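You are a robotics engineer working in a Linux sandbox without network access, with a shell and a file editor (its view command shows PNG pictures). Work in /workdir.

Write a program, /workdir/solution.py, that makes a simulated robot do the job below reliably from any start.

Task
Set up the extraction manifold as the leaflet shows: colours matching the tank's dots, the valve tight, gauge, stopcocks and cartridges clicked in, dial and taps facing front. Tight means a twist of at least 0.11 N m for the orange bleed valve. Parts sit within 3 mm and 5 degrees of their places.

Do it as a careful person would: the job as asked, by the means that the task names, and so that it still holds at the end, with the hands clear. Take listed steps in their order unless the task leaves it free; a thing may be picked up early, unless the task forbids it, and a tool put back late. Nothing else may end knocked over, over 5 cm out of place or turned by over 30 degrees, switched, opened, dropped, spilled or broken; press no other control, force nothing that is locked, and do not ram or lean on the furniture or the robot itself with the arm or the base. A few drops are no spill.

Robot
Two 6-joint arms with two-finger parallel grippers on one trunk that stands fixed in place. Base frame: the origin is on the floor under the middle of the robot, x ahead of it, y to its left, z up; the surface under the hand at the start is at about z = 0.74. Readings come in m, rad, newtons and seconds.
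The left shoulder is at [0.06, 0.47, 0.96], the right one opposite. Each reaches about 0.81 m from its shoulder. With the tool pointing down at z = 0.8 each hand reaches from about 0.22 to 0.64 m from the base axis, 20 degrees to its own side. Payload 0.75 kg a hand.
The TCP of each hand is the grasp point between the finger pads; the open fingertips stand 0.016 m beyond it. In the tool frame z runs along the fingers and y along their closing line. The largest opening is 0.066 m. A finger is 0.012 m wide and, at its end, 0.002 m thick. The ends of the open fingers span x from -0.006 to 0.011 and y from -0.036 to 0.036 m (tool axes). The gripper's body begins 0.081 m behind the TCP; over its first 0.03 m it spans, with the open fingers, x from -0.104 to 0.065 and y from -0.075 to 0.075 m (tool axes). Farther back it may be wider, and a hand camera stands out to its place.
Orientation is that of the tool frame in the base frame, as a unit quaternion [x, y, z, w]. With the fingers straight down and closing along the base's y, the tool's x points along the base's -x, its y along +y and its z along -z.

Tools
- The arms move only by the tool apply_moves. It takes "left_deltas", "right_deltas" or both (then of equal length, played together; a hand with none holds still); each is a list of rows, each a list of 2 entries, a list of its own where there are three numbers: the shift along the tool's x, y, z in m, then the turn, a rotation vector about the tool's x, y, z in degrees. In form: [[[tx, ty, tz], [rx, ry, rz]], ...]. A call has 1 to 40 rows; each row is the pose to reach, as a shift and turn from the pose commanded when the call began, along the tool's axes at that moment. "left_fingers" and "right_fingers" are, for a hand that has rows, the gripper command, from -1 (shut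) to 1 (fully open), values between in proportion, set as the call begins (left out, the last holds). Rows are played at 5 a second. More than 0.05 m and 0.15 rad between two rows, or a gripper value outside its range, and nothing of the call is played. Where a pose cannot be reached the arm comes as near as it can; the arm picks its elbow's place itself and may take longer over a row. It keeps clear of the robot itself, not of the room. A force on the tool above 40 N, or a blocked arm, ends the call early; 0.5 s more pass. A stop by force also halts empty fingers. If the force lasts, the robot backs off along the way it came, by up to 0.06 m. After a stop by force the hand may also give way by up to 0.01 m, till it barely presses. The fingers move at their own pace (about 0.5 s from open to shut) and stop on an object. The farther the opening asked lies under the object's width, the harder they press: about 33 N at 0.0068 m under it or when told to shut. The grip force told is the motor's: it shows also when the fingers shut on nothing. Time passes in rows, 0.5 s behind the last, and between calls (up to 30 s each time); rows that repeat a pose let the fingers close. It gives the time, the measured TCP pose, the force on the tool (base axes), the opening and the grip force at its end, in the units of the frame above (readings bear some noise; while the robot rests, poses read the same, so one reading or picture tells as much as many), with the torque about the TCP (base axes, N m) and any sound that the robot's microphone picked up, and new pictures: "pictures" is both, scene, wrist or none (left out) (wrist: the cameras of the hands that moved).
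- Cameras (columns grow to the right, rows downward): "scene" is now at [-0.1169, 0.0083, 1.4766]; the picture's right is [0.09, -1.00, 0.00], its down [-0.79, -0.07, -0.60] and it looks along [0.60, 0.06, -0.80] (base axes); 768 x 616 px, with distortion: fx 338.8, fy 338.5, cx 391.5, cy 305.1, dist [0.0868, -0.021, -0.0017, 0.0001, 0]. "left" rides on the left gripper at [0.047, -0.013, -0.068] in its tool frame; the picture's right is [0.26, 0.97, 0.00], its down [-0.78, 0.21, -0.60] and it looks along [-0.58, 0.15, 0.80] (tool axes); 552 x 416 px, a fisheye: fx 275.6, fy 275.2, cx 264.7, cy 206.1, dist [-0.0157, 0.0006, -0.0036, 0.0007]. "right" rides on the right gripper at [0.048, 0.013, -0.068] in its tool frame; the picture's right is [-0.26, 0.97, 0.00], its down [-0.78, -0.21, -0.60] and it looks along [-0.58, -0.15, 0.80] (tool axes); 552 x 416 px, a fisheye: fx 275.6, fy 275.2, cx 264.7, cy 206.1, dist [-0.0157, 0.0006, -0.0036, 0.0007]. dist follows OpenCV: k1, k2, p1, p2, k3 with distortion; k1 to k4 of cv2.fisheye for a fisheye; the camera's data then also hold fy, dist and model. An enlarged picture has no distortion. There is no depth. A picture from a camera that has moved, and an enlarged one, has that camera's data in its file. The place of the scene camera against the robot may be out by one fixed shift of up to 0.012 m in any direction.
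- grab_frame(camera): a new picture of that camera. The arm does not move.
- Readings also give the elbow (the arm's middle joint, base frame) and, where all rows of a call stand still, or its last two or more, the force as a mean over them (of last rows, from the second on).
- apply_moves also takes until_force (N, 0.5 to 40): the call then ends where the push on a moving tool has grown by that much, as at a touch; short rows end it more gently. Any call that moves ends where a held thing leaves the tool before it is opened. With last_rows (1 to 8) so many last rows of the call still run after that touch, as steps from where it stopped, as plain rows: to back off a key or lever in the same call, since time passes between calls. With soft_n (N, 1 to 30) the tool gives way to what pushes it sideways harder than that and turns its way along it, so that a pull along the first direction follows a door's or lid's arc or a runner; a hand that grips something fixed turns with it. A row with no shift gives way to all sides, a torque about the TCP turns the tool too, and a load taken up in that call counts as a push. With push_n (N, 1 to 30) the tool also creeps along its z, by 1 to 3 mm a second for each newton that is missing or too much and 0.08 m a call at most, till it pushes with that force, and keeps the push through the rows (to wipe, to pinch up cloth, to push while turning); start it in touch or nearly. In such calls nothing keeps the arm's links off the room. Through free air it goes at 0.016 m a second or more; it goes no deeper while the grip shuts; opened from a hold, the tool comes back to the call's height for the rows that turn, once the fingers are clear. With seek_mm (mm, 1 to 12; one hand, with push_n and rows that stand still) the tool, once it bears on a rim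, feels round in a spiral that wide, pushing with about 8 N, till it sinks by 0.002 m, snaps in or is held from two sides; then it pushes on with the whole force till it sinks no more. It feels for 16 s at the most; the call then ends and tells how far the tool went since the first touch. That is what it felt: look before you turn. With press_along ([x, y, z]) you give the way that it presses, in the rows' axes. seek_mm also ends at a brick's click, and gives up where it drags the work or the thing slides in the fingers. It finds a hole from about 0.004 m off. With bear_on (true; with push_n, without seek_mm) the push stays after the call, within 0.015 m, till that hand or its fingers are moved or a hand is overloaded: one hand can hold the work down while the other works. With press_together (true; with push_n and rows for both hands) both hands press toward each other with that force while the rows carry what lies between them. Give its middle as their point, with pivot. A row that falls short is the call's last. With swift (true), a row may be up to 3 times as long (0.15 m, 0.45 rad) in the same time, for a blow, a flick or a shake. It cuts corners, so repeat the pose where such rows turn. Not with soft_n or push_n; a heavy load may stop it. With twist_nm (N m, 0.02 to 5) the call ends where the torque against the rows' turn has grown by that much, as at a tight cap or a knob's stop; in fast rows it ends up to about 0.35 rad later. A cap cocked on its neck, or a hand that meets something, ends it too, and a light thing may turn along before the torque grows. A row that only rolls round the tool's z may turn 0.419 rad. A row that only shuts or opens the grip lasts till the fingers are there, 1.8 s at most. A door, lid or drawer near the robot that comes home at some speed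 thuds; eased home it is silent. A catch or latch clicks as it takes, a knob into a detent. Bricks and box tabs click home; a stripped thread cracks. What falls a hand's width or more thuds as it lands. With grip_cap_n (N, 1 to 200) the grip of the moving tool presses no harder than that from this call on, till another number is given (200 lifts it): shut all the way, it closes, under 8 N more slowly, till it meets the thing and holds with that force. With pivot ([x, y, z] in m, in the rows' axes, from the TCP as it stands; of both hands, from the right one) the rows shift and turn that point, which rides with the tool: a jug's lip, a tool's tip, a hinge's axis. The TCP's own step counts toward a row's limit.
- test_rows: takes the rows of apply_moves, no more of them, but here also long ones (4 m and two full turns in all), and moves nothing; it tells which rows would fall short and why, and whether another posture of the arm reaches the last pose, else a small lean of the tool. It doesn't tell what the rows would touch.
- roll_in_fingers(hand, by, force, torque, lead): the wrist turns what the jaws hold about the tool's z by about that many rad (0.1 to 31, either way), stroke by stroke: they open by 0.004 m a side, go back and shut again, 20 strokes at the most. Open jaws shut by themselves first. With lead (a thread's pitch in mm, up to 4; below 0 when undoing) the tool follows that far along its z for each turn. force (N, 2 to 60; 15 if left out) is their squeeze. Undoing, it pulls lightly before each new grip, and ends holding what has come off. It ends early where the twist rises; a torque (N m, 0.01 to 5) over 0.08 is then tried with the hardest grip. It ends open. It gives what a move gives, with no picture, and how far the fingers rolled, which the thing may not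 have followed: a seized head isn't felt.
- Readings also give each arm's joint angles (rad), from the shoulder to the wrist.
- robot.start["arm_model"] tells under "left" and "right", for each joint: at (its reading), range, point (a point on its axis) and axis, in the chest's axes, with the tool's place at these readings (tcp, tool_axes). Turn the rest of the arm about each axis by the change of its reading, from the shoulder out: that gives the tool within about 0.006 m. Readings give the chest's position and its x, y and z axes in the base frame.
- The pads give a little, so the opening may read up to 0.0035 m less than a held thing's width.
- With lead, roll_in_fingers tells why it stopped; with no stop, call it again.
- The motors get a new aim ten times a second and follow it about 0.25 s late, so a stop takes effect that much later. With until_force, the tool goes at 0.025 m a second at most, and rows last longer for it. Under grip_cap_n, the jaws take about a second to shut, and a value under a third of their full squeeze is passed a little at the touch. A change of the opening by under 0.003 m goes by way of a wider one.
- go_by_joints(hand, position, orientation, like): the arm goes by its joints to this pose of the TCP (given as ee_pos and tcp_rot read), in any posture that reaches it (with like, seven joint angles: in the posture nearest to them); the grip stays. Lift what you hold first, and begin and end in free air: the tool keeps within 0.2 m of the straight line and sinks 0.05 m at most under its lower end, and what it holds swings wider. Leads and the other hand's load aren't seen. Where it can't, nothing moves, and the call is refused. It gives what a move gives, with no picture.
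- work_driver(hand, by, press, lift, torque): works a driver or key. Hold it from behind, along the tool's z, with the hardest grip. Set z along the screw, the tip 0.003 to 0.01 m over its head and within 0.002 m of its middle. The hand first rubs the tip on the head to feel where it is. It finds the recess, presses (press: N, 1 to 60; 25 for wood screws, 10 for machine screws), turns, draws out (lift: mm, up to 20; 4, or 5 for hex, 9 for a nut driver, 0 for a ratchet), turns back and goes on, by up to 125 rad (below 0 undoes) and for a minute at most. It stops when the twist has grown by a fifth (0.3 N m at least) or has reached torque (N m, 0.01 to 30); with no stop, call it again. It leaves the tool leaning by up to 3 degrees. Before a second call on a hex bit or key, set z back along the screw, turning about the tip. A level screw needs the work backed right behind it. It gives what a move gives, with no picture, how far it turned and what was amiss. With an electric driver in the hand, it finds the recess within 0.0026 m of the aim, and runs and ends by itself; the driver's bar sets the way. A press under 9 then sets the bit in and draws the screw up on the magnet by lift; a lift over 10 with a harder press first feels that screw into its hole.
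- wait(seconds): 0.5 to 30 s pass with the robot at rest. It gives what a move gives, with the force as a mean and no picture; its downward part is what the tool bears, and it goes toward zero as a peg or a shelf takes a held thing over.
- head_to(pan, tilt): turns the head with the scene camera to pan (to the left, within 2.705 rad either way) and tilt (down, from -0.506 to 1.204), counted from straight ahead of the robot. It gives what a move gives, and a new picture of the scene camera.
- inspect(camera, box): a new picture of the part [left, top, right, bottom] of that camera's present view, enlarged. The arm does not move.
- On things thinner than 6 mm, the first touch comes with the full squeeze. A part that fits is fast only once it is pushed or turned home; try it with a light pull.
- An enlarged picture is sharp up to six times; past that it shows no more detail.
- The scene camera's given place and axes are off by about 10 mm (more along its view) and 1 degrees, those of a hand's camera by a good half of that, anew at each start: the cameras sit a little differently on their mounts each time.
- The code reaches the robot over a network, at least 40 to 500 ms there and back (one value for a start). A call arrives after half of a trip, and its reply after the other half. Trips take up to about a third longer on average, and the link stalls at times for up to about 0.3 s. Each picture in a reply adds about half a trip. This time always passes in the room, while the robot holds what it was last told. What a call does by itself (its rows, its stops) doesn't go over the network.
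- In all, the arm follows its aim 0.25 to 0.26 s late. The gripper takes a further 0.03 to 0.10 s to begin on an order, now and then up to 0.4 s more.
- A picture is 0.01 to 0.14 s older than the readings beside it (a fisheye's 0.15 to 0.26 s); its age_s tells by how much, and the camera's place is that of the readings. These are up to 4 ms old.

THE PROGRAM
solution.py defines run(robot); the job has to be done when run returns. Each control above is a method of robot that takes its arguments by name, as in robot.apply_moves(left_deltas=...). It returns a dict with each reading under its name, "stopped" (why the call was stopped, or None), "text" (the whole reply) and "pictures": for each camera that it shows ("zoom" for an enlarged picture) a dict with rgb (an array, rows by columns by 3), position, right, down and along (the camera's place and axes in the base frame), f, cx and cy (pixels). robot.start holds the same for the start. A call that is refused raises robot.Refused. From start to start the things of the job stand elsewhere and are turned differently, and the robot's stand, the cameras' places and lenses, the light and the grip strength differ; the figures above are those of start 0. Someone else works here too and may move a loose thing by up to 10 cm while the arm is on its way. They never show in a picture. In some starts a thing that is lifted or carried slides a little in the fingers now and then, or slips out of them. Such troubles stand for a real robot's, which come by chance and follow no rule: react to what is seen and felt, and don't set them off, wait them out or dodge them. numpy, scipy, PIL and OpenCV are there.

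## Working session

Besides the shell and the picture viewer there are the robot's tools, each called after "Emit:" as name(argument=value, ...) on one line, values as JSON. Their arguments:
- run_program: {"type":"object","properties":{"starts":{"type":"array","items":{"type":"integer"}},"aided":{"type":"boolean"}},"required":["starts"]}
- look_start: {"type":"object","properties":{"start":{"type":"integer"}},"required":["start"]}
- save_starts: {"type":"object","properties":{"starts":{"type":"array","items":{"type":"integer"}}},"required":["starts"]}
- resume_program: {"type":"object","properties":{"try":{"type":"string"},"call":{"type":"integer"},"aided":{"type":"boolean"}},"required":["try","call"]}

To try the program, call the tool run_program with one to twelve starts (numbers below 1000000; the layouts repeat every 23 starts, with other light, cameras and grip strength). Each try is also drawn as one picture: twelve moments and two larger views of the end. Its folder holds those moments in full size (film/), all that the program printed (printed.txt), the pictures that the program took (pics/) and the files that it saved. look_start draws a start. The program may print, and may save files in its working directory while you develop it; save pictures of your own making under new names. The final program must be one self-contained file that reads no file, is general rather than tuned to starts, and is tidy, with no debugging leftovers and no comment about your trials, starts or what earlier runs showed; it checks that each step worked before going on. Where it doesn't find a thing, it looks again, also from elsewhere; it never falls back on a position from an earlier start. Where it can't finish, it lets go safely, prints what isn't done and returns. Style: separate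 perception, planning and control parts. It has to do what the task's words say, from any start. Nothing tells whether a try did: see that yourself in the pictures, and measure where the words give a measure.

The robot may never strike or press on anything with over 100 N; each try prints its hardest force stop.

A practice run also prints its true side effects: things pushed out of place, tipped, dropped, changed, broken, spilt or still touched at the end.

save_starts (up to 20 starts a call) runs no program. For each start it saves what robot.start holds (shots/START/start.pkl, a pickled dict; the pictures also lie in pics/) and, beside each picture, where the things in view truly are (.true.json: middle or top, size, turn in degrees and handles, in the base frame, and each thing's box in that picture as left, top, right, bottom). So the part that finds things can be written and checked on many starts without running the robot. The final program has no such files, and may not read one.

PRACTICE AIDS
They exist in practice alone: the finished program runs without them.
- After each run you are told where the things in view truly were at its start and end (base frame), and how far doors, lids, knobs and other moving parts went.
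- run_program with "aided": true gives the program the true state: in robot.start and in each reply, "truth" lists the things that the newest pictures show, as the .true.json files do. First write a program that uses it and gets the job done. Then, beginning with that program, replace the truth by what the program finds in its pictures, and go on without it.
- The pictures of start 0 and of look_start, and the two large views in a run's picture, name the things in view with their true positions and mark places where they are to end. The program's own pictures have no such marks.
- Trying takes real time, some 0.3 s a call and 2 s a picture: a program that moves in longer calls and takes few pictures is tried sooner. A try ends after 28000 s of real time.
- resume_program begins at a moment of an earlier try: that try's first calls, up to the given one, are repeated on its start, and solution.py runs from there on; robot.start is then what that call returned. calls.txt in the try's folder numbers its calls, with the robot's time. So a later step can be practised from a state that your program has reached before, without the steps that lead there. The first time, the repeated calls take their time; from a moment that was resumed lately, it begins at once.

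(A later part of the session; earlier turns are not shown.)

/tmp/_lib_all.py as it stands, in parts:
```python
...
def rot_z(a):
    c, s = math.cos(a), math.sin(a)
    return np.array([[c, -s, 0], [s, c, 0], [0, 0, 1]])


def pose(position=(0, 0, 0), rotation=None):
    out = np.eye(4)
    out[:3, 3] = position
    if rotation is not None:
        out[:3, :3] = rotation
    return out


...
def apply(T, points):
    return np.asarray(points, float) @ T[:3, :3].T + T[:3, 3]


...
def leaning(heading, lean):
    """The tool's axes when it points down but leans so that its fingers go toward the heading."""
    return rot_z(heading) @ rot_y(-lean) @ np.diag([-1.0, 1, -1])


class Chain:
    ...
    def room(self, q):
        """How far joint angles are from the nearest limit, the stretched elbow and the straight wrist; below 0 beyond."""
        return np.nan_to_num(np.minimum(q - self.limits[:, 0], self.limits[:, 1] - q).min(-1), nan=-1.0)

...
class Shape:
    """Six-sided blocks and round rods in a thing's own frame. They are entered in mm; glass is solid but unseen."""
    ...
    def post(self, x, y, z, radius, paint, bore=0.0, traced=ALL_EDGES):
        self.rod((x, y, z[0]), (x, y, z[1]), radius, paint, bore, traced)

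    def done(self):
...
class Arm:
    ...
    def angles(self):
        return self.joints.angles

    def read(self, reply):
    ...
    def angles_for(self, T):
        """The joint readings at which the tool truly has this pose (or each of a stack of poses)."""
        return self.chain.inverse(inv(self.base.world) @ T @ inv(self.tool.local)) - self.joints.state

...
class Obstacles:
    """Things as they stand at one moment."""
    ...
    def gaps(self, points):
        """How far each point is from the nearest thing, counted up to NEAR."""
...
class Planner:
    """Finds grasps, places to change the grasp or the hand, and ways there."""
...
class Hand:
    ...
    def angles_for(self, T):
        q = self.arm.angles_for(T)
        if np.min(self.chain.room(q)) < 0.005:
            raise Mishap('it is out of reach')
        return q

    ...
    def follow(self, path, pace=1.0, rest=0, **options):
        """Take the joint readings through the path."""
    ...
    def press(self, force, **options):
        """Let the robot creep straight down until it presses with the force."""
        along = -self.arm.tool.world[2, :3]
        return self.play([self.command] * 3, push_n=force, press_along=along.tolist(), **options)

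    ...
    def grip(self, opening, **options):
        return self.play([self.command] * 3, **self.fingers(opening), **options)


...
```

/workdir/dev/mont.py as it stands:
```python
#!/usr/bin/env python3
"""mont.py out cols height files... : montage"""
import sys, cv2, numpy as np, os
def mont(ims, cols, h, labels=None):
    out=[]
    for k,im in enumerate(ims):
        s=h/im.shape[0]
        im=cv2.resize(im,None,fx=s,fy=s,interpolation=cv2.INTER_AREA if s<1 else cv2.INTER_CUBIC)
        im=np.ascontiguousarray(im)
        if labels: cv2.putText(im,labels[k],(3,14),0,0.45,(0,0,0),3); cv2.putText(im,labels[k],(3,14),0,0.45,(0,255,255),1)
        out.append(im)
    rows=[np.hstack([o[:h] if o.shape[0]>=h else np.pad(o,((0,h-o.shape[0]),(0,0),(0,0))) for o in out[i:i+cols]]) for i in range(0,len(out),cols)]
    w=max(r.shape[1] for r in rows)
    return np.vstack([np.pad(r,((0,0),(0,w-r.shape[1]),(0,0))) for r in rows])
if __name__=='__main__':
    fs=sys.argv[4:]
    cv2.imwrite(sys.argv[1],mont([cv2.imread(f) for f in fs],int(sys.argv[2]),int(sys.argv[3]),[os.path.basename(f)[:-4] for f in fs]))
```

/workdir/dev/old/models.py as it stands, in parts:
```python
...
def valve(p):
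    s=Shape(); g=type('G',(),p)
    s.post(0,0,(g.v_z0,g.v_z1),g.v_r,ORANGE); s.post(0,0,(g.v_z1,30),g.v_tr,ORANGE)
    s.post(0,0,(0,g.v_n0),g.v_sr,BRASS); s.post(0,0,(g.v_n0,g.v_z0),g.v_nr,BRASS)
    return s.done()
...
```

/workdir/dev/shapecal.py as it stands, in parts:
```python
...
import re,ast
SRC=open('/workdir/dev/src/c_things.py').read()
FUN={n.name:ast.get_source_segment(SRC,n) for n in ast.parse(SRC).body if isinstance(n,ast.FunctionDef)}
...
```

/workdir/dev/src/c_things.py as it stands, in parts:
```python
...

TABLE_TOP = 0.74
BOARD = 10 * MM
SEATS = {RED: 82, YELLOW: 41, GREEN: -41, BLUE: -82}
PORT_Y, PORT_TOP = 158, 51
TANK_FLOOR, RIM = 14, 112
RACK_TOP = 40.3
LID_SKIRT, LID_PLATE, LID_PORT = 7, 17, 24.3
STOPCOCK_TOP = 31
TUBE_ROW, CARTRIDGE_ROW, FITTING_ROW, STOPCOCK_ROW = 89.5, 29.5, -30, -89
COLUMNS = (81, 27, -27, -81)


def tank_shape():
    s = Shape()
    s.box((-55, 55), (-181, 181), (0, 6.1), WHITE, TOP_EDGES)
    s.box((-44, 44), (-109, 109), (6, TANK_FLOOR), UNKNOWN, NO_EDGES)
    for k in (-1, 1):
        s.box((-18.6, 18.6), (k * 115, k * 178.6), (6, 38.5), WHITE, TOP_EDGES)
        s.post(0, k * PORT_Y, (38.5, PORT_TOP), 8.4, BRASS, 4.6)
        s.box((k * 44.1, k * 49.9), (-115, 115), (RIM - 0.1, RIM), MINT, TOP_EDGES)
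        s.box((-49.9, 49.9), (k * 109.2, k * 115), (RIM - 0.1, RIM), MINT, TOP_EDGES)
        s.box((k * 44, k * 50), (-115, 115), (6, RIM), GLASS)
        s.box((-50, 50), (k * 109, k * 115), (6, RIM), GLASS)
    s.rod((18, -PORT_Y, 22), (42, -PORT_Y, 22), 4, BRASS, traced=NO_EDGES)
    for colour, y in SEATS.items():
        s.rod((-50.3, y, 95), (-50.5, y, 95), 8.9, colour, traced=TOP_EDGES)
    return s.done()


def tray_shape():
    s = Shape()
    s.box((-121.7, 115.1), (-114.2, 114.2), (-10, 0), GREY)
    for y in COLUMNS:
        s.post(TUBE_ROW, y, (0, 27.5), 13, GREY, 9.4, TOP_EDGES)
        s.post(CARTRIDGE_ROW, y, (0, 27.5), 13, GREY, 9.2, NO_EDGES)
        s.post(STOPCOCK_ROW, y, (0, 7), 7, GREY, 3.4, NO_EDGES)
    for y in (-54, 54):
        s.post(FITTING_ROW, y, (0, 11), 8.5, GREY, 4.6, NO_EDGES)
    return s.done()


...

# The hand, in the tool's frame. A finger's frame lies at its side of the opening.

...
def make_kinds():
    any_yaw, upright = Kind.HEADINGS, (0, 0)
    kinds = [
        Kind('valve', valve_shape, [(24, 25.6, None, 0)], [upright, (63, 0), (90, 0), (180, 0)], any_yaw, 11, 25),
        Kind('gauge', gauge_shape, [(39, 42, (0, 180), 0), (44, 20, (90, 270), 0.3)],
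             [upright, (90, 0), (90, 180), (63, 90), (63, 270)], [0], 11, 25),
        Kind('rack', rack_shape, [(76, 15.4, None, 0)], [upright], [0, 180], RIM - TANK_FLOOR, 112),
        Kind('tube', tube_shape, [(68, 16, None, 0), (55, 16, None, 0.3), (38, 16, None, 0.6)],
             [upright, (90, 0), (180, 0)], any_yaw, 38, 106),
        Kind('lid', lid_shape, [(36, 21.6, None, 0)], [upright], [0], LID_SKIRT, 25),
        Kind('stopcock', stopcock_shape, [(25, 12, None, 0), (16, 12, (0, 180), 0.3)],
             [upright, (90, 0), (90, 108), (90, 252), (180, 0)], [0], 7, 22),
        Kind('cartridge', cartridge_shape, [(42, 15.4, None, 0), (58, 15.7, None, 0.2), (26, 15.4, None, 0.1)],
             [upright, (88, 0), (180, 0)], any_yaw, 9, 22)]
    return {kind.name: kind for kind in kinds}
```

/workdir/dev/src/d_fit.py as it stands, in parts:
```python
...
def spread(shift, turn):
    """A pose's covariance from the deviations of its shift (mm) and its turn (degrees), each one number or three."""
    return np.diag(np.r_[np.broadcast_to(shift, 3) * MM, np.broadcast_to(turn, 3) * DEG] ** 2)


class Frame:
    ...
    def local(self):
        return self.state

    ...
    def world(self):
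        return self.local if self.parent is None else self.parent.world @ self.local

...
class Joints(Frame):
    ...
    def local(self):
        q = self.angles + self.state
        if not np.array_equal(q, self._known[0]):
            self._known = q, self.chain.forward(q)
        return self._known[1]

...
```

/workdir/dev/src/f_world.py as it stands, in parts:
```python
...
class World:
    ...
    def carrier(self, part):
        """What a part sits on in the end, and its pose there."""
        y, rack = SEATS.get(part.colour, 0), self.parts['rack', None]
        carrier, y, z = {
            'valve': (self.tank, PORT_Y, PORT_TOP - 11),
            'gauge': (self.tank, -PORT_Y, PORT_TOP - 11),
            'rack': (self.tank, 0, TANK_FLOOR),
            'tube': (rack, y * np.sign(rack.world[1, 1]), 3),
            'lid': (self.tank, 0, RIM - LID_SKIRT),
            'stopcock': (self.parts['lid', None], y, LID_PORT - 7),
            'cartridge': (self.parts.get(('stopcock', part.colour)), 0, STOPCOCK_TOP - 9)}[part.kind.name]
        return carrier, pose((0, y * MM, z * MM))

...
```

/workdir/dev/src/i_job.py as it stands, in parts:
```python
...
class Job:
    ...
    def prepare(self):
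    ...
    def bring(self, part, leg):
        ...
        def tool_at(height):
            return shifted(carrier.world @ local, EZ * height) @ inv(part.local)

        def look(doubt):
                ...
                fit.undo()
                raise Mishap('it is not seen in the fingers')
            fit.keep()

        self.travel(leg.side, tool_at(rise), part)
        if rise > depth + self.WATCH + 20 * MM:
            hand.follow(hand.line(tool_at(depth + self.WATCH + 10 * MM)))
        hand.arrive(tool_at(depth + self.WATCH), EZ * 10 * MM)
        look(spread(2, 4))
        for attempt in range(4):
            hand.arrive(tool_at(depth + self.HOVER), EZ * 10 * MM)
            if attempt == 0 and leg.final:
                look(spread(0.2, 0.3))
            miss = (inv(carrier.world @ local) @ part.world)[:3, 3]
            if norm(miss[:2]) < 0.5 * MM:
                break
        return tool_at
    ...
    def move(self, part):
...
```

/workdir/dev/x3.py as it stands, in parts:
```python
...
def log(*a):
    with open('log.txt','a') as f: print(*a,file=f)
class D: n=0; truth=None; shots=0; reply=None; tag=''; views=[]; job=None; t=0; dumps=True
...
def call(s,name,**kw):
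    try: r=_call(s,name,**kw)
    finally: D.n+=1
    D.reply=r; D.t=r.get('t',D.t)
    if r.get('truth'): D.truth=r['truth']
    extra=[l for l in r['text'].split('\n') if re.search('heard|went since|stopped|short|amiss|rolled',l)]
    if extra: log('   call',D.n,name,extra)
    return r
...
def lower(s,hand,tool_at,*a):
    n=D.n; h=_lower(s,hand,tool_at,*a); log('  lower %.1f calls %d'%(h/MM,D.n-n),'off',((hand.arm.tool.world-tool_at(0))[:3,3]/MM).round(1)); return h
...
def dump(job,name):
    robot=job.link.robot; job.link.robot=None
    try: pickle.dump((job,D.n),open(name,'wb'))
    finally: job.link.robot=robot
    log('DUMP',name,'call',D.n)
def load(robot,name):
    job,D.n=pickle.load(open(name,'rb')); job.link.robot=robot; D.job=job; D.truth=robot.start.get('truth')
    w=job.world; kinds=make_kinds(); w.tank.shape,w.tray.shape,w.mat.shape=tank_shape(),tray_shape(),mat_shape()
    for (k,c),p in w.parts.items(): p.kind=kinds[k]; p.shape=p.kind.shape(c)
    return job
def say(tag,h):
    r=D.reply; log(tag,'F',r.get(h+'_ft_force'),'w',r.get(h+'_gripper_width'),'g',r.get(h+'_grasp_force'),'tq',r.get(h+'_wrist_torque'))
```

```bash
cd /workdir && python3 - <<'E'
p='/workdir/dev/src/c_things.py'; s=open(p).read()
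a=s.index('TABLE_TOP = 0.74'); b=s.index('# The hand, in the tool')
s=s[:a]+'''TABLE_TOP = 0.74
BOARD = 10 * MM
SEATS = {RED: 82, YELLOW: 41, GREEN: -41, BLUE: -82}
PORT_Y, PORT_TOP = 158, 52.2
TANK_FLOOR, RIM = 14, 112
RACK_FLOOR, RACK_TOP = 3, 40
LID_SKIRT, LID_PLATE, LID_PORT = 6.5, 16.5, 23.7
STOPCOCK_TOP = 30.8
TUBE_ROW, CARTRIDGE_ROW, FITTING_ROW, STOPCOCK_ROW = 89.5, 29.8, -29.8, -89.5
COLUMNS = (81, 27, -27, -81)


def tank_shape():
    s = Shape()
    s.box((-55.6, 55.6), (-181.7, 181.7), (0, 7.1), WHITE, TOP_EDGES)
    s.box((-44, 44), (-109, 109), (7, TANK_FLOOR), UNKNOWN, NO_EDGES)
    for k in (-1, 1):
        s.box((-18.7, 18.7), (k * 115, k * 178.6), (7, 39.6), WHITE, TOP_EDGES)
        s.post(0, k * PORT_Y, (39.6, PORT_TOP), 8.3, BRASS, 4.6)
        s.box((k * 44.1, k * 49.8), (-114.8, 114.8), (RIM - 0.1, RIM), MINT, TOP_EDGES)
        s.box((-49.8, 49.8), (k * 109.2, k * 114.8), (RIM - 0.1, RIM), MINT, TOP_EDGES)
        s.box((k * 44, k * 50), (-115, 115), (7, RIM), GLASS)
        s.box((-50, 50), (k * 109, k * 115), (7, RIM), GLASS)
    s.rod((18, -PORT_Y, 22), (42, -PORT_Y, 22), 4, BRASS, traced=NO_EDGES)
    for colour, y in SEATS.items():
        s.rod((-50.3, y, 96), (-50.5, y, 96), 8.99, colour, traced=TOP_EDGES)
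    return s.done()


def tray_shape():
    s = Shape()
    s.box((-122.9, 115.8), (-114.7, 114.7), (-6.7, 0), GREY)
    for y in COLUMNS:
        s.post(TUBE_ROW, y, (0, 27.6), 13, GREY, 8.7, TOP_EDGES)
        s.post(CARTRIDGE_ROW, y, (0, 27.5), 13, GREY, 8.6, NO_EDGES)
        s.post(STOPCOCK_ROW, y, (0, 7), 7, GREY, 3.4, NO_EDGES)
    for y in (-54, 54):
        s.post(FITTING_ROW, y, (0, 11), 8.5, GREY, 4.6, NO_EDGES)
    return s.done()


def mat_shape():
    s = Shape()
    s.box((-120, 120), (-125, 125), (-6.7, 0), GREY)
    return s.done()


def slab_shape(x, y, z, paint):
    s = Shape()
    s.box(x, y, z, paint, NO_EDGES)
    return s.done()


def rack_shape(_):
    s = Shape()
    s.box((-41, 41), (-105.9, 105.9), (0, RACK_FLOOR), WHITE, TOP_EDGES)
    s.box((-22, 22), (-106, 106), (RACK_TOP - 3, RACK_TOP), WHITE, TOP_EDGES)
    for k in (-1, 1):
        s.box((-20, 20), (k * 100, k * 103), (RACK_FLOOR, RACK_TOP - 3), UNKNOWN, NO_EDGES)
    for y in SEATS.values():
        s.post(0, y, (RACK_TOP, RACK_TOP + 0.05), 8.8, HOLE, traced=TOP_EDGES)
        s.post(0, y, (RACK_FLOOR, 11), 11.5, UNKNOWN, traced=NO_EDGES)
    s.post(0, 0, (RACK_FLOOR, RACK_TOP - 3), 4, UNKNOWN, traced=NO_EDGES)
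    s.post(0, 0, (RACK_TOP, 87.5), 7.8, BLACK)
    return s.done()


def lid_shape(_):
    s = Shape()
    s.box((-43, 43), (-108, 108), (0, LID_SKIRT), UNKNOWN, NO_EDGES)
    s.box((-52, 52), (-117.5, 117.5), (LID_SKIRT, LID_PLATE), WHITE, TOP_EDGES)
    for colour, y in SEATS.items():
        s.post(0, y, (LID_PLATE, LID_PLATE + 0.2), 13.45, colour, traced=TOP_EDGES)
        s.post(0, y, (LID_PLATE, LID_PORT), 6.1, WHITE, 3.1)
    s.post(0, 0, (LID_PLATE, 25.8), 7.8, BLACK)
    s.post(0, 0, (25.8, 43.9), 10.8, BLACK)
    return s.done()


def tube_shape(colour):
    s = Shape()
    s.post(0, 0, (0, 75), 7.95, GLASS)
    s.post(0, 0, (52.5, 71.3), 8.02, colour, 8)
    return s.done()


def stopcock_shape(colour):
    s = Shape()
    s.post(0, 0, (0, 6.8), 2.5, colour)
    s.post(0, 0, (6.8, STOPCOCK_TOP), 5.9, colour, 4.0)
    s.rod((-8.2, 0, 14.8), (6.7, 0, 14.8), 3.8, WHITE)
    s.box((-14.9, -8.2), (-1.3, 1.3), (9.0, 20.6), WHITE)
    return s.done()


def cartridge_shape(colour):
    s = Shape()
    s.post(0, 0, (0, 9), 2.5, WHITE)
    s.post(0, 0, (9, 30), 7.7, WHITE)
    s.post(0, 0, (30, 70.8), 7.7, UNKNOWN, traced=NO_EDGES)
    s.post(0, 0, (46.5, 66.2), 7.8, colour)
    s.post(0, 0, (70.8, 72), 10.45, colour, 6.5)
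    return s.done()


def gauge_shape(_):
    s = Shape()
    s.post(0, 0, (0, 11), 4, BRASS)
    s.post(0, 0, (11, 19), 6.5, BRASS)
    s.rod((9, 0, 39.5), (-10.5, 0, 39.5), 20.75, BLACK)
    s.rod((-10.5, 0, 39.5), (-10.55, 0, 39.5), 18.5, WHITE, traced=TOP_EDGES)
    return s.done()


def valve_shape(_):
    s = Shape()
    s.post(0, 0, (0, 11), 4, BRASS)
    s.post(0, 0, (11, 17.7), 6.5, BRASS)
    s.post(0, 0, (17.7, 27.5), 12.8, ORANGE)
    s.post(0, 0, (27.5, 30), 12, ORANGE)
    return s.done()


'''+s[b:]
s=s.replace("(90, 108), (90, 252), (180, 0)], [0], 7, 22)","(90, 108), (90, 252), (180, 0)], [0], 6.4, 22)").replace("any_yaw, 38, 106)","any_yaw, RACK_TOP - RACK_FLOOR, 106)")
open(p,'w').write(s)
p='/workdir/dev/src/f_world.py'; s=open(p).read()
s=s.replace("LID_PORT - 7","LID_PORT - 6.4").replace("[1, 1]), 3)","[1, 1]), RACK_FLOOR)")
open(p,'w').write(s)
p='/workdir/dev/src/i_job.py'; s=open(p).read()
s=s.replace("look(spread(2, 4))","look(spread(1, 1.5))")
open(p,'w').write(s)
E
cat > /workdir/solution.py <<'E'
import sys; sys.path.insert(0,'/workdir/dev')
from x3 import *
Job.survey=truth_survey
class Stop(Exception): pass
def screw(j,part,hand,tool_at):
    j.target=tool_at(0); dump(j,'valve.pkl'); raise Stop
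Job.screw=screw
_s=Planner.effort
def run(robot):
    j=D.job=Job(robot); P=j.world.parts
    try:
        j.prepare(); dump(j,'prep.pkl')
        v=P['valve',None]
        j.move(v)
        k=v.kind; m=np.abs(k.leans)<0.01; k.grasps,k.widths,k.costs,k.leans=k.grasps[m],k.widths[m],k.costs[m],k.leans[m]
        j.move(v)
    except Exception: log(traceback.format_exc())
E
```

```text
(no output)
```

Emit:
run_program(starts=[6], aided=true)

```text
start 6: the program ran to its end; ended at 89 s after 70 calls; force stops 0; side effects: spe valve is still touched; picture: runs/021_start6/film.png
truly, at the start (base frame, m): white tube rack middle [0.3, 0.316, 0.793], turned 97.0 degrees; cream manifold lid middle [0.54, 0.455, 0.772], turned 68.0 degrees; red collection tube middle [0.532, -0.299, 0.787], turned -91.0 degrees; yellow collection tube middle [0.535, -0.191, 0.787], turned -91.0 degrees; green collection tube middle [0.531, -0.353, 0.787], turned -91.0 degrees; blue collection tube middle [0.534, -0.245, 0.787], turned -91.0 degrees; red stopcock middle [0.355, -0.24, 0.766], turned -91.0 degrees; red extraction cartridge middle [0.471, -0.351, 0.786], turned -91.0 degrees; yellow stopcock middle [0.352, -0.348, 0.766], turned -91.0 degrees; yellow extraction cartridge middle [0.473, -0.297, 0.786], turned -91.0 degrees; green stopcock middle [0.356, -0.186, 0.766], turned -91.0 degrees; green extraction cartridge middle [0.474, -0.243, 0.786], turned -91.0 degrees; blue stopcock middle [0.352, -0.314, 0.765], turned -20.0 degrees; blue extraction cartridge middle [0.475, -0.189, 0.786], turned -91.0 degrees; vacuum gauge middle [0.413, -0.323, 0.78], turned -91.0 degrees; orange bleed valve middle [0.416, -0.215, 0.765], turned -91.0 degrees
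truly, at the end (base frame, m): white tube rack middle [0.3, 0.316, 0.793], turned 97.0 degrees; cream manifold lid middle [0.54, 0.455, 0.772], turned 68.0 degrees; red collection tube middle [0.532, -0.299, 0.787], turned -91.0 degrees; yellow collection tube middle [0.535, -0.191, 0.787], turned -91.0 degrees; green collection tube middle [0.531, -0.353, 0.787], turned -91.0 degrees; blue collection tube middle [0.534, -0.245, 0.787], turned -91.0 degrees; red stopcock middle [0.355, -0.24, 0.766], turned -91.0 degrees; red extraction cartridge middle [0.471, -0.351, 0.786], turned -91.0 degrees; yellow stopcock middle [0.352, -0.348, 0.766], turned -91.0 degrees; yellow extraction cartridge middle [0.472, -0.297, 0.786], turned -91.0 degrees; green stopcock middle [0.356, -0.186, 0.766], turned -91.0 degrees; green extraction cartridge middle [0.474, -0.243, 0.786], turned -91.0 degrees; blue stopcock middle [0.352, -0.314, 0.765], turned -20.0 degrees; blue extraction cartridge middle [0.475, -0.189, 0.786], turned -91.0 degrees; vacuum gauge middle [0.413, -0.323, 0.78], turned -91.0 degrees; orange bleed valve middle [0.484, 0.218, 0.811], turned -150.0 degrees
```

```bash
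cd /workdir && dev/lg 021; python3 /workdir/dev/mont.py /tmp/m.jpg 4 400 runs/021*/v0{00,01,14,15,16,18,19,21}*.jpg
```

```text
== /workdir/runs/021_start6
 study v0 s tray 0.82/274 valve 0.93/28 gauge 0.69/72 sur 3.8 moved [2. 0.5 -0.1 -0. 0.1 -0.4] 0.6s
 study v1 s tank 0.99/477 sur 8.6 moved [-1.4 1.5 0.4 -0.3 -0.3 0. ] 0.2s
 study v2 s rack 0.98/180 sur 2.6 moved [-4.8 -0.2 -1.6 1.5 11.2 -0.1] err [-3.9 0.9 -2.4] tilt 11/11 0.3s
 study v3 s lid 0.93/248 sur 2.5 moved [1.8 0.8 -0.3 0.5 0.5 0. ] err [-2. 0.2 -0.3] tilt 0/1 0.3s
 fingers v4 left w 16.3 1.00/18 1.00/32 sur 1.8 [-4.2 0.1 3.8 0.6 0.2 -0.1]
 fingers v5 left w 66.0 0.93/15 1.00/14 sur 0.6 [0.1 -0.1 0.5 0. -0. 0. ]
 study v6 l tank 0.95/253 f 0.81 sur 2.4 moved [0.2 -0. -0. -0. 0. -0. ] 0.4s
 study v7 l tank 0.88/250 f 0.66 sur 1.6 moved [0.1 -0. 0. 0. -0. -0. ] 0.3s
 study v8 l rack 0.99/137 lid 0.94/156 f 0.92 sur 2.0 moved [0.3 0.3 0.8 0.1 -0. -0. ] err [-0.8 1.3 -1.2] tilt 11/11 0.1s
 fingers v9 right w 16.1 0.90/29 1.00/14 sur 2.1 [4.7 4.4 -4.1 0.4 -0.3 -0.1]
 fingers v10 right w 66.1 0.94/18 1.00/18 sur 1.0 [-0.5 0.3 -1.1 0.1 0.4 -0.2]
 study v11 r tank 0.95/240 f 0.62 sur 1.5 moved [-0. -0. 0. 0. -0. 0.] 0.3s
 study v12 r tank 0.94/249 f 0.75 sur 1.1 moved [-0. -0. 0. 0. 0. 0.] 0.3s
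 study v13 r tray 0.79/108 f 0.55 sur 3.4 moved [-0.2 0.1 0.1 0. -0. -0. ] 0.2s
DUMP prep.pkl call 31
PLAN call 31 t 40 valve right to [0.349 0. 0.74 ] h 24 lean -0 pick 0@59 put 0@45 gap 7.0 0.2s
 study v14 r valve 0.72/72 tray 0.00/0 f 1.00 sur 2.2 moved [0.2 0.1 -0. 0.2 -0.5 -0. ] err [-0.6 0.7 -0. ] tilt 0/1 0.2s
 study v15 r valve 0.59/66 f 0.92 sur 1.5 moved [-0.2 0.6 -1. -0.1 -1. 0. ] err [-0.8 0.6 -0.9] tilt 2/1 0.3s
 hover [-0.2 0.3 2.4 -0.2 0.3 0.1] inhand [0.8 0.5 0.3 -0.1 -1.2 0. ] w 24.2 calls 10
 lower -1.1 calls 3 off [1.1 0.3 -1.1]
 study v16 r+s valve 0.47/72,0.79/29 f 1.00 sur 2.0 moved [0.3 1. 1.5 0.8 -0.4 -0. ] err [-1. 1. 0.4] tilt 0/1 0.6s
PLAN call 54 t 66 valve left final h 24 lean -0 pick 1@-45 put 0@-90 gap 7.0 0.2s
 study v18 l valve 0.63/70 f 1.00 sur 2.1 moved [-0.3 -0.3 0.6 -0.4 -0.1 -0. ] err [-1.4 1. 0.9] tilt 0/1 0.3s
 study v19 l+s valve 0.66/70,0.56/18 tank 0.72/53,0.95/258 f 1.00 sur 2.8 moved [-0.3 -0.8 -0.8 -0.9 -0.1 -0. ] err [0.2 1.5 -1.1] tilt 1/1 0.6s
 study v21 l+s valve 0.56/68,0.43/14 tank 0.66/32,0.90/252 f 1.00 sur 3.7 moved [0.2 -0. -0.2 0.2 -0.3 0.1] err [0.5 1.1 -0.5] tilt 1/1 0.5s
 hover [0.2 0. 14.4 0.1 -0.6 -0.1] inhand [0.4 -0.2 -0.1 -0.7 -0.7 0. ] w 24.0 calls 9
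DUMP valve.pkl call 70
Traceback (most recent call last):
<run_path>.Stop
```

View /tmp/m.jpg

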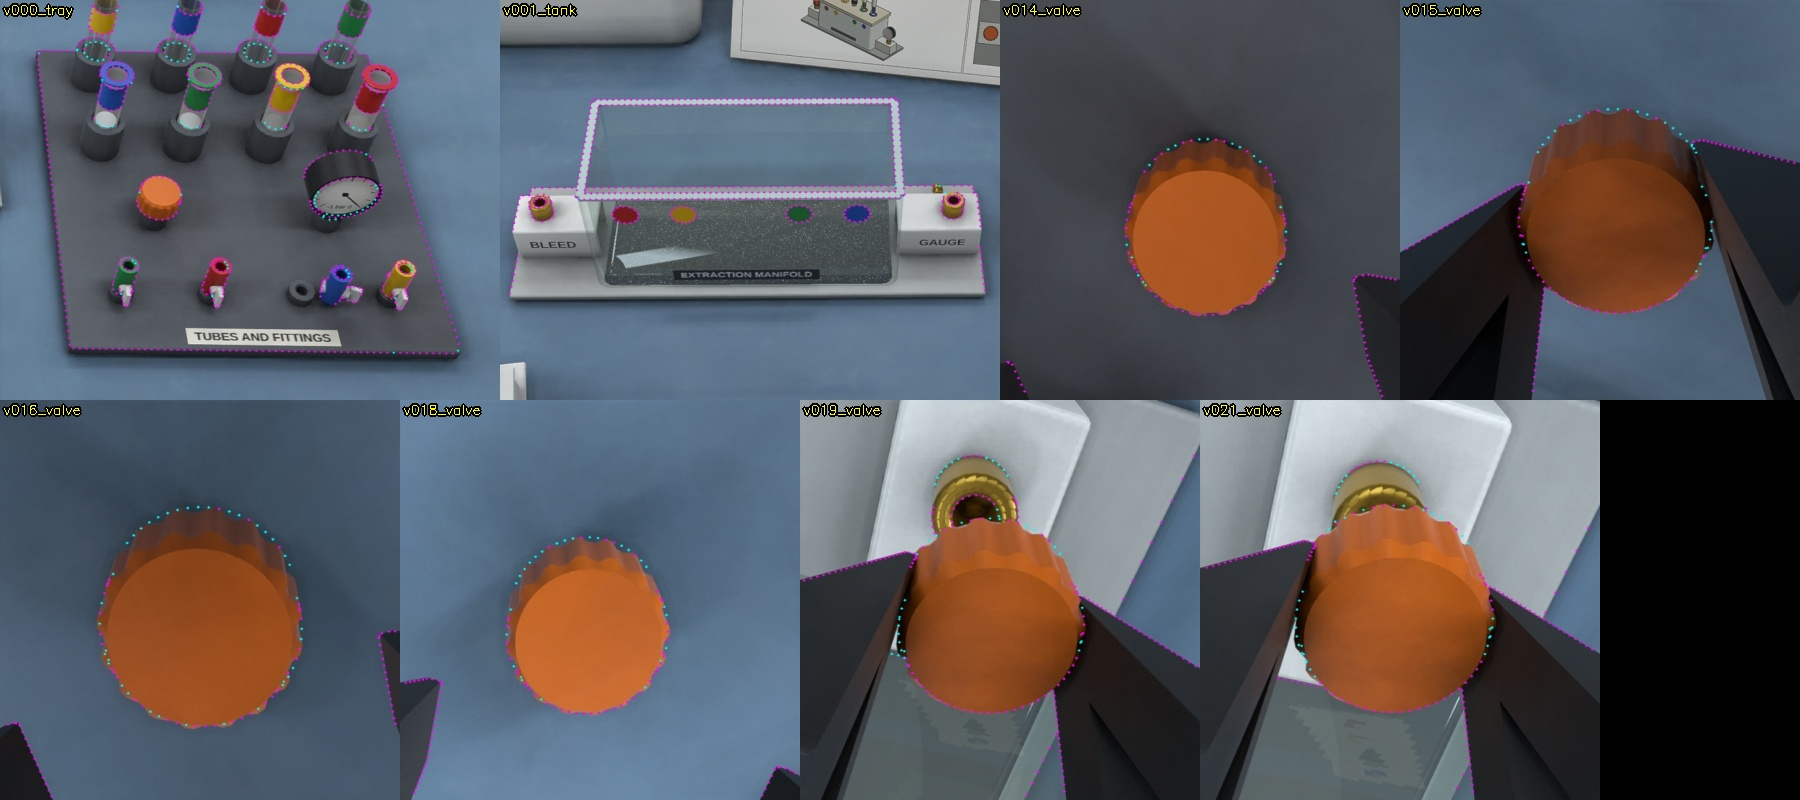

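```bash
cat > /workdir/solution.py <<'E'
import sys; sys.path.insert(0,'/workdir/dev')
from x3 import *
def run(robot):
    j=load(robot,'/workdir/runs/021_start6/valve.pkl'); P=j.world.parts; h=j.hands['left']; a=h.arm
    def st(tag):
        r=D.reply; say(tag,'left'); log('     off',((a.tool.world-j.target)[:3,3]/MM).round(1),'q5 %.2f'%a.angles[5],'t',r['t'],r['stopped'])
    def tr():
        j.link.call('grab_frame',camera='scene'); log('   TRUTH',[{k:v for k,v in t.items() if k not in('box','size','name')} for t in D.truth if 'valve' in t['name']])
    try:
        h.press(5,seek_mm=2.5); st('press'); tr()
        for k in range(4):
            r=j.link.call('roll_in_fingers',hand='left',by=4.0,force=12,torque=0.07,lead=1.0); log(r['text'].split('\n')[-3:]); st('roll'); tr()
    except Exception: log(traceback.format_exc())
E
```

```text
(no output)
```

Emit:
resume_program(try="021_start6", call=70, aided=true)

```text
start 6: the program ran to its end; ended at 201 s after 10 calls; force stops 0; side effects: none; picture: runs/022_start6/film.png
truly, at the start (base frame, m): white tube rack middle [0.3, 0.316, 0.793], turned 97.0 degrees; cream manifold lid middle [0.54, 0.455, 0.772], turned 68.0 degrees; red collection tube middle [0.532, -0.299, 0.787], turned -91.0 degrees; yellow collection tube middle [0.535, -0.191, 0.787], turned -91.0 degrees; green collection tube middle [0.531, -0.353, 0.787], turned -91.0 degrees; blue collection tube middle [0.534, -0.245, 0.787], turned -91.0 degrees; red stopcock middle [0.355, -0.24, 0.766], turned -91.0 degrees; red extraction cartridge middle [0.471, -0.351, 0.786], turned -91.0 degrees; yellow stopcock middle [0.352, -0.348, 0.766], turned -91.0 degrees; yellow extraction cartridge middle [0.473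, -0.297, 0.786], turned -91.0 degrees; green stopcock middle [0.356, -0.186, 0.766], turned -91.0 degrees; green extraction cartridge middle [0.474, -0.243, 0.786], turned -91.0 degrees; blue stopcock middle [0.352, -0.314, 0.765], turned -20.0 degrees; blue extraction cartridge middle [0.475, -0.189, 0.786], turned -91.0 degrees; vacuum gauge middle [0.413, -0.323, 0.78], turned -91.0 degrees; orange bleed valve middle [0.416, -0.215, 0.765], turned -91.0 degrees
truly, at the end (base frame, m): white tube rack middle [0.3, 0.316, 0.793], turned 97.0 degrees; cream manifold lid middle [0.54, 0.455, 0.772], turned 68.0 degrees; red collection tube middle [0.532, -0.299, 0.787], turned -91.0 degrees; yellow collection tube middle [0.535, -0.191, 0.787], turned -91.0 degrees; green collection tube middle [0.531, -0.353, 0.787], turned -91.0 degrees; blue collection tube middle [0.534, -0.245, 0.787], turned -91.0 degrees; red stopcock middle [0.355, -0.24, 0.766], turned -91.0 degrees; red extraction cartridge middle [0.471, -0.351, 0.786], turned -91.0 degrees; yellow stopcock middle [0.352, -0.348, 0.766], turned -91.0 degrees; yellow extraction cartridge middle [0.473, -0.297, 0.786], turned -91.0 degrees; green stopcock middle [0.356, -0.186, 0.766], turned -91.0 degrees; green extraction cartridge middle [0.474, -0.243, 0.786], turned -91.0 degrees; blue stopcock middle [0.352, -0.314, 0.765], turned -20.0 degrees; blue extraction cartridge middle [0.475, -0.189, 0.786], turned -91.0 degrees; vacuum gauge middle [0.413, -0.323, 0.78], turned -91.0 degrees; orange bleed valve middle [0.486, 0.217, 0.8], turned 127.0 degrees
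```

```bash
cd /workdir && cut -c1-400 runs/022*/log.txt
```

```text
   call 71 apply_moves ['the left tool went since the first touch: [-0.0005, -0.0003, -0.0009]']
press F [-5.5, 18.3, 6.3] w 0.024 g 25.3 tq [0.02, -0.38, -0.16]
     off [-0.8 -1.   1.3] q5 -1.00 t 106.9 None
   TRUTH [{'centre': [0.484, 0.218, 0.8], 'yaw': -147.0, 'tilt': 0, 'foot_top_z': [0.785, 0.815]}]
   call 73 roll_in_fingers ['stopped: the force on the tool changed by as much as was asked; the commanded pose is now the measured one', 'fingers rolled: 0.489']
['stopped: the force on the tool changed by as much as was asked; the commanded pose is now the measured one', 'fingers rolled: 0.489', 'strokes: 1']
roll F [-9.6, 6.4, -1.1] w 0.0659 g 0.0 tq [-0.16, -0.24, 0.01]
     off [ 0.8 -0.3 11.2] q5 -1.50 t 145.1 the force on the tool changed by as much as was asked; the commanded pose is now the measured one
   TRUTH [{'centre': [0.485, 0.217, 0.8], 'yaw': -178.0, 'tilt': 0, 'foot_top_z': [0.785, 0.815]}]
   call 75 roll_in_fingers ['fingers rolled: 0.576', 'stopped: the twist at the wrist rose to the torque asked for']
['fingers rolled: 0.576', 'strokes: 2', 'stopped: the twist at the wrist rose to the torque asked for']
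roll F [8.9, -3.7, 2.7] w 0.038 g 0.1 tq [-0.06, 0.22, -0.01]
     off [ 0.3  2.4 12.4] q5 -2.06 t 161.5 the twist at the wrist rose to the torque asked for
   TRUTH [{'centre': [0.486, 0.217, 0.8], 'yaw': 156.0, 'tilt': 0, 'foot_top_z': [0.785, 0.815]}]
   call 77 roll_in_fingers ['stopped: the force on the tool changed by as much as was asked; the commanded pose is now the measured one', 'fingers rolled: 0.524']
['stopped: the force on the tool changed by as much as was asked; the commanded pose is now the measured one', 'fingers rolled: 0.524', 'strokes: 1']
roll F [-4.4, 3.9, -0.3] w 0.0662 g 0.2 tq [-0.14, -0.28, -0.02]
     off [ 0.6  2.6 36.6] q5 -3.06 t 196.0 the force on the tool changed by as much as was asked; the commanded pose is now the measured one
   TRUTH [{'centre': [0.486, 0.217, 0.8], 'yaw': 127.0, 'tilt': 0, 'foot_top_z': [0.785, 0.815]}]
   call 79 roll_in_fingers ['fingers rolled: 0.0', 'stopped: the jaws are shut, and hold nothing']
['fingers rolled: 0.0', 'strokes: 0', 'stopped: the jaws are shut, and hold nothing']
roll F [-1.7, 0.5, -0.8] w 0.0002 g 16.9 tq [-0.18, -0.24, -0.02]
     off [-0.2  1.1 37.2] q5 -3.06 t 201.0 the jaws are shut, and hold nothing
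   TRUTH [{'centre': [0.486, 0.217, 0.8], 'yaw': 127.0, 'tilt': 0, 'foot_top_z': [0.785, 0.815]}]
```

```bash
cat > /workdir/solution.py <<'E'
import sys; sys.path.insert(0,'/workdir/dev')
from x3 import *
def run(robot):
    j=load(robot,'/workdir/runs/021_start6/valve.pkl'); P=j.world.parts; h=j.hands['left']; a=h.arm; v=P['valve',None]
    def st(tag):
        r=D.reply; log(tag,'F',r['left_ft_force'],'w',r['left_gripper_width'],'g',r['left_grasp_force'],'tq',r['left_wrist_torque'],'off',((apply(a.tool.world,v.local[:3,3])-seat)/MM).round(1),'q5 %.2f'%a.angles[5],'lag %.3f'%(h.command[5]-a.angles[5]),'t',r['t'],(r['stopped'] or '')[:30])
    def tr():
        j.link.call('grab_frame',camera='scene'); log('   TRUTH',[{k:v for k,v in t.items() if k not in('box','size','name','foot_top_z')} for t in D.truth if 'valve' in t['name']])
    seat=apply(j.target,v.local[:3,3])
    def tool(turn,z): 
        return pose(seat+EZ*z,rot_z(turn))@pose(-seat)@j.target
    try:
        z=j.lower(h,lambda z:tool(0,z)); st('lower'); tr()
        for k in range(8):
            for part in range(3):
                h.follow([h.angles_for(tool(-t,z-2*MM)) for t in np.linspace(part*.6,part*.6+.6,4)[1:]]); st('turn')
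            z=(apply(a.tool.world,v.local[:3,3])-seat)[2]
            h.grip(34*MM); st('open'); tr()
            h.follow([h.angles_for(tool(-t,z)) for t in np.linspace(1.8,0,7)[1:]]); 
            h.grip(0,grip_cap_n=12); st('shut')
    except Exception: log(traceback.format_exc())
E
```

```text
(no output)
```

Emit:
resume_program(try="021_start6", call=70, aided=true)

```text
start 6: the program ran to its end; ended at 205 s after 60 calls; force stops 0; side effects: spe valve is still touched; picture: runs/023_start6/film.png
truly, at the start (base frame, m): white tube rack middle [0.3, 0.316, 0.793], turned 97.0 degrees; cream manifold lid middle [0.54, 0.455, 0.772], turned 68.0 degrees; red collection tube middle [0.532, -0.299, 0.787], turned -91.0 degrees; yellow collection tube middle [0.535, -0.191, 0.787], turned -91.0 degrees; green collection tube middle [0.531, -0.353, 0.787], turned -91.0 degrees; blue collection tube middle [0.534, -0.245, 0.787], turned -91.0 degrees; red stopcock middle [0.355, -0.24, 0.766], turned -91.0 degrees; red extraction cartridge middle [0.471, -0.351, 0.786], turned -91.0 degrees; yellow stopcock middle [0.352, -0.348, 0.766], turned -91.0 degrees; yellow extraction cartridge middle [0.473, -0.297, 0.786], turned -91.0 degrees; green stopcock middle [0.356, -0.186, 0.766], turned -91.0 degrees; green extraction cartridge middle [0.474, -0.243, 0.786], turned -91.0 degrees; blue stopcock middle [0.352, -0.314, 0.765], turned -20.0 degrees; blue extraction cartridge middle [0.475, -0.189, 0.786], turned -91.0 degrees; vacuum gauge middle [0.413, -0.323, 0.78], turned -91.0 degrees; orange bleed valve middle [0.416, -0.215, 0.765], turned -91.0 degrees
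truly, at the end (base frame, m): white tube rack middle [0.3, 0.316, 0.793], turned 97.0 degrees; cream manifold lid middle [0.54, 0.455, 0.772], turned 68.0 degrees; red collection tube middle [0.532, -0.299, 0.787], turned -91.0 degrees; yellow collection tube middle [0.535, -0.191, 0.787], turned -91.0 degrees; green collection tube middle [0.531, -0.353, 0.787], turned -91.0 degrees; blue collection tube middle [0.534, -0.245, 0.787], turned -91.0 degrees; red stopcock middle [0.355, -0.24, 0.766], turned -91.0 degrees; red extraction cartridge middle [0.471, -0.351, 0.786], turned -91.0 degrees; yellow stopcock middle [0.352, -0.348, 0.766], turned -91.0 degrees; yellow extraction cartridge middle [0.473, -0.297, 0.786], turned -91.0 degrees; green stopcock middle [0.356, -0.186, 0.766], turned -91.0 degrees; green extraction cartridge middle [0.474, -0.243, 0.786], turned -91.0 degrees; blue stopcock middle [0.352, -0.314, 0.765], turned -20.0 degrees; blue extraction cartridge middle [0.475, -0.189, 0.786], turned -91.0 degrees; vacuum gauge middle [0.413, -0.323, 0.78], turned -91.0 degrees; orange bleed valve middle [0.485, 0.213, 0.798], turned -154.0 degrees
```

```bash
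cd /workdir && dev/lg 023
```

```text
== /workdir/runs/023_start6
 lower 1.8 calls 3 off [0.2 -0.8 1.8]
lower F [8.6, -5.9, 13.3] w 0.0239 g 25.0 tq [0.18, 0.45, 0.03] off [0.2 -0.9 1.8] q5 -1.05 lag 0.000 t 92.3 
 TRUTH [{'centre': [0.485, 0.218, 0.8], 'yaw': -150.0, 'tilt': 0}]
turn F [11.2, -9.1, -0.3] w 0.0239 g 25.3 tq [0.18, 0.0, 0.02] off [-0.6 -1.1 1.2] q5 -1.65 lag -0.002 t 94.5 
turn F [10.1, -5.6, 0.8] w 0.0239 g 24.8 tq [-0.1, 0.33, 0.1] off [-1.2 -0.8 1.2] q5 -2.25 lag -0.012 t 96.4 
turn F [-6.0, 3.1, 0.1] w 0.0239 g 25.2 tq [-0.11, -0.35, 0.04] off [-1.4 -0.3 1.4] q5 -2.87 lag -0.012 t 98.4 
open F [-5.6, 3.3, -0.1] w 0.0342 g 0.0 tq [-0.17, -0.25, 0.01] off [-1.5 1.1 1.5] q5 -2.87 lag -0.010 t 100.3 
 TRUTH [{'centre': [0.485, 0.218, 0.8], 'yaw': 109.0, 'tilt': 0}]
shut F [-1.3, 0.5, 6.1] w 0.0245 g 11.5 tq [0.08, 0.15, 0.02] off [-0.1 -0.2 1.4] q5 -1.05 lag 0.000 t 106.7 
turn F [12.5, -7.5, -1.3] w 0.0245 g 11.3 tq [0.22, 0.31, 0.07] off [-0.5 -0.3 0.7] q5 -1.65 lag -0.010 t 108.8 
turn F [10.0, -7.3, 0.3] w 0.0245 g 11.9 tq [0.31, 0.36, 0.03] off [-0.6 -0.5 0.4] q5 -2.27 lag -0.004 t 110.8 
turn F [-4.5, 1.4, 1.2] w 0.0245 g 11.5 tq [0.09, -0.24, 0.03] off [-0.7 -0.1 0.5] q5 -2.88 lag -0.003 t 112.8 
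open F [6.3, -3.0, 0.2] w 0.0344 g 0.0 tq [0.15, 0.27, -0.03] off [0.2 0.8 0.8] q5 -2.88 lag -0.003 t 114.6 
 TRUTH [{'centre': [0.485, 0.218, 0.8], 'yaw': 20.0, 'tilt': 0}]
shut F [1.5, -0.9, 6.2] w 0.0243 g 11.9 tq [0.16, 0.3, 0.06] off [-0.3 -1.2 -0.1] q5 -1.05 lag 0.002 t 120.9 
turn F [12.0, -8.1, -1.6] w 0.0243 g 12.4 tq [0.21, 0.31, 0.03] off [-0.9 -1.2 -0.5] q5 -1.65 lag -0.010 t 122.9 
turn F [2.0, -1.0, -6.1] w 0.0244 g 12.1 tq [-0.18, -0.22, 0.12] off [-0.1 -0.1 -0.5] q5 -2.26 lag -0.011 t 125.0 
turn F [4.3, -3.8, 2.1] w 0.0244 g 11.1 tq [-0.06, 0.05, 0.1] off [-0.1 -0.3 -0.8] q5 -2.87 lag -0.008 t 127.0 
open F [5.2, -3.0, 1.3] w 0.0344 g 0.0 tq [0.21, 0.27, 0.0] off [1. 1. -0.4] q5 -2.88 lag -0.007 t 128.8 
 TRUTH [{'centre': [0.485, 0.218, 0.799], 'yaw': -89.0, 'tilt': 0}]
shut F [-4.4, 2.8, 4.5] w 0.0244 g 11.9 tq [0.0, 0.1, 0.02] off [0. -0.4 -1.3] q5 -1.05 lag 0.001 t 135.1 
turn F [9.2, -6.3, 0.6] w 0.0244 g 11.9 tq [0.22, 0.34, -0.01] off [-0.3 -0.6 -1.8] q5 -1.65 lag -0.009 t 137.1 
turn F [12.6, -6.7, -0.9] w 0.0242 g 12.6 tq [0.19, 0.38, 0.07] off [0.7 0.2 -1.7] q5 -2.26 lag -0.010 t 139.1 
turn F [2.4, -1.8, 3.5] w 0.0242 g 12.0 tq [0.12, 0.08, 0.04] off [0.5 -0.7 -2. ] q5 -2.87 lag -0.008 t 141.2 
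open F [-4.6, 3.0, -0.8] w 0.0348 g 0.0 tq [-0.18, -0.24, 0.04] off [0.2 0.4 -1.6] q5 -2.88 lag -0.006 t 143.2 
 TRUTH [{'centre': [0.485, 0.218, 0.799], 'yaw': 176.0, 'tilt': 0}]
shut F [-4.9, 2.5, 4.0] w 0.0246 g 11.9 tq [-0.02, 0.05, 0.03] off [-0.4 -0.1 -2.1] q5 -1.05 lag -0.002 t 149.7 
turn F [3.2, -3.1, -2.1] w 0.0246 g 11.7 tq [0.04, -0.13, 0.03] off [-0.2 -0.2 -2.5] q5 -1.65 lag -0.010 t 151.7 
turn F [15.3, -9.2, -3.4] w 0.0242 g 12.3 tq [0.3, 0.26, 0.01] off [1.2 0.5 -2.4] q5 -2.26 lag -0.006 t 153.6 
turn F [-2.9, 1.2, -1.1] w 0.0242 g 12.1 tq [-0.05, -0.38, 0.02] off [1.3 -0.7 -2.3] q5 -2.88 lag -0.006 t 155.6 
open F [-5.2, 2.7, -0.6] w 0.0343 g 0.0 tq [-0.1, -0.21, -0.04] off [1.4 1.2 -2.4] q5 -2.88 lag -0.006 t 157.0 
 TRUTH [{'centre': [0.485, 0.218, 0.799], 'yaw': 69.0, 'tilt': 0}]
shut F [-1.1, 1.9, 3.8] w 0.0245 g 11.8 tq [0.03, 0.34, -0.02] off [-0.1 1.2 -2.1] q5 -1.05 lag 0.001 t 163.5 
turn F [11.9, -6.1, 0.4] w 0.0245 g 11.9 tq [0.31, 0.26, 0.03] off [0.5 0.6 -2.4] q5 -1.66 lag 0.001 t 165.5 
turn F [13.2, -7.3, -0.9] w 0.0245 g 11.9 tq [0.27, 0.26, 0.03] off [1.3 0.1 -2.6] q5 -2.27 lag -0.005 t 167.3 
turn F [-1.3, 1.6, 0.0] w 0.0245 g 11.9 tq [-0.09, -0.35, 0.03] off [1.1 -0.8 -2.3] q5 -2.87 lag -0.009 t 169.3 
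open F [6.7, -3.3, 0.0] w 0.0346 g 0.1 tq [0.2, 0.18, -0.02] off [1.4 1. -2.5] q5 -2.89 lag 0.004 t 170.8 
 TRUTH [{'centre': [0.485, 0.218, 0.798], 'yaw': -30.0, 'tilt': 0}]
shut F [-11.7, 6.0, 3.9] w 0.0244 g 12.3 tq [-0.21, -0.21, 0.03] off [-0.1 0.4 -2.8] q5 -1.06 lag 0.002 t 177.2 
turn F [10.9, -7.5, -1.4] w 0.0244 g 11.8 tq [0.17, 0.01, 0.03] off [0.2 -0.2 -3.2] q5 -1.66 lag -0.004 t 179.2 
turn F [10.1, -4.8, -3.8] w 0.0244 g 11.9 tq [-0.07, 0.17, 0.11] off [1.8 0.2 -2.7] q5 -2.26 lag -0.007 t 181.1 
turn F [0.5, -0.7, -1.0] w 0.0244 g 12.0 tq [-0.03, -0.35, 0.02] off [1.4 -1. -3. ] q5 -2.88 lag -0.003 t 183.1 
open F [2.7, -1.8, -0.9] w 0.034 g 0.1 tq [0.06, 0.0, 0.01] off [1.9 1.3 -2.9] q5 -2.89 lag 0.005 t 184.5 
 TRUTH [{'centre': [0.485, 0.218, 0.798], 'yaw': -133.0, 'tilt': 0}]
 call 122  ['stopped in row 9 (left hand): the arm was blocked (hand on something outside); ']
shut F [2.6, -6.7, -0.8] w 0.0245 g 11.3 tq [-0.27, -0.24, 0.0] off [1.3 -6.9 -0.3] q5 -2.30 lag 0.006 t 189.4 
turn F [8.5, -9.8, -6.5] w 0.0245 g 10.3 tq [-0.21, -0.3, -0.02] off [-0.8 -5.1 -0.3] q5 -1.66 lag -0.001 t 192.4 
turn F [9.8, -11.4, -5.5] w 0.0245 g 11.4 tq [-0.21, -0.2, 0.08] off [-1. -5.3 -0.5] q5 -2.27 lag -0.005 t 194.4 
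turn F [4.3, -7.4, -2.2] w 0.0246 g 10.9 tq [0.12, -0.19, -0.01] off [-1. -5.1 -0.4] q5 -2.89 lag 0.004 t 196.5 
open F [-5.3, 3.6, -0.6] w 0.0332 g 0.1 tq [-0.16, -0.25, -0.02] off [-1.2 -4. -0.1] q5 -2.89 lag 0.007 t 198.3 
 TRUTH [{'centre': [0.484, 0.213, 0.798], 'yaw': -166.0, 'tilt': 0}]
shut F [-10.1, 4.5, 5.9] w 0.0245 g 12.5 tq [-0.12, 0.09, 0.06] off [0.1 0.9 8.3] q5 -1.06 lag 0.008 t 205.2 
```

```bash
cd /workdir && cat > /tmp/t1.py <<'E'
import sys; sys.path.insert(0,'/workdir/dev')
from x3 import *
class R: start={}
j=load(R,'/workdir/runs/021_start6/valve.pkl'); w=j.world; v=w.parts['valve',None]; pl=j.planner
for tank in ((.484,.058),(.534,.11),(.534,-.09),(.6,-.053),(.596,-.092),(.62,-.11)):
    w.tank.state=pose([*tank,.74]); seat=w.seat(v); ob=Obstacles([w.tank]); pr=pl.probes['left']; a=w.arms['left']
    print(tank)
    for lean in (0,10,20,30,40,50):
        s=''
        for hd in np.arange(-180,180,5):
            Rr=leaning(hd*DEG,lean*DEG); T=pose(seat[:3,3]+EZ*25*MM-Rr@np.array([1.5,0,11])*MM,Rr)
            q=a.angles_for(T); 
            sp=(ob.gaps(apply(T,pr.at(34*MM)))-pr.margins).min()
            s+=' ' if a.chain.room(q)<.05 else ('#' if sp>2*MM else '+' if sp>0 else '.')
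        print('%2d|%s|'%(lean,s))
E
python3 /tmp/t1.py
```

```text
(0.484, 0.058)
 0|+...........+###########+...........+.........+###############+..   ....|
10|........+###################+......................++###++.......    ...|
20|..+++###########################+++..............................    ...|
30|..+###############################+...........................         .|
40|     #######################     #+.....................                |
50|       ####################### ###+...................                  |
(0.534, 0.11)
 0|+...........+###########+...........+.........+###############+....   ..|
10|........+###################+......................++###++.........   ..|
20|..+++###########################+++................................   ..|
30|     #############################+........................             |
40|         #####################    +....................                 |
50|           #################### ##+..................                   |
(0.534, -0.09)
 0|                                                                        |
10|                       #####+.....                                      |
20|                ################+++......                               |
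30|               ###################+.......                              |
40|               ###################+.......                              |
50|               ############   ####+.......                              |
(0.6, -0.053)
 0|                                                                        |
10|                                                                        |
20|                        ########+++                                     |
30|                    ##############+.....                                |
40|                   ###############+......                               |
50|                  ##########   ###+......                               |
(0.596, -0.092)
 0|                                                                        |
10|                                                                        |
20|                                                                        |
30|                      ############+.                                    |
40|                    ##############+....                                 |
50|                   #########  ####+....                                 |
(0.62, -0.11)
 0|                                                                        |
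10|                                                                        |
20|                                                                        |
30|                                                                        |
40|                        ##########+                                     |
50|                      ############+..                                   |
```

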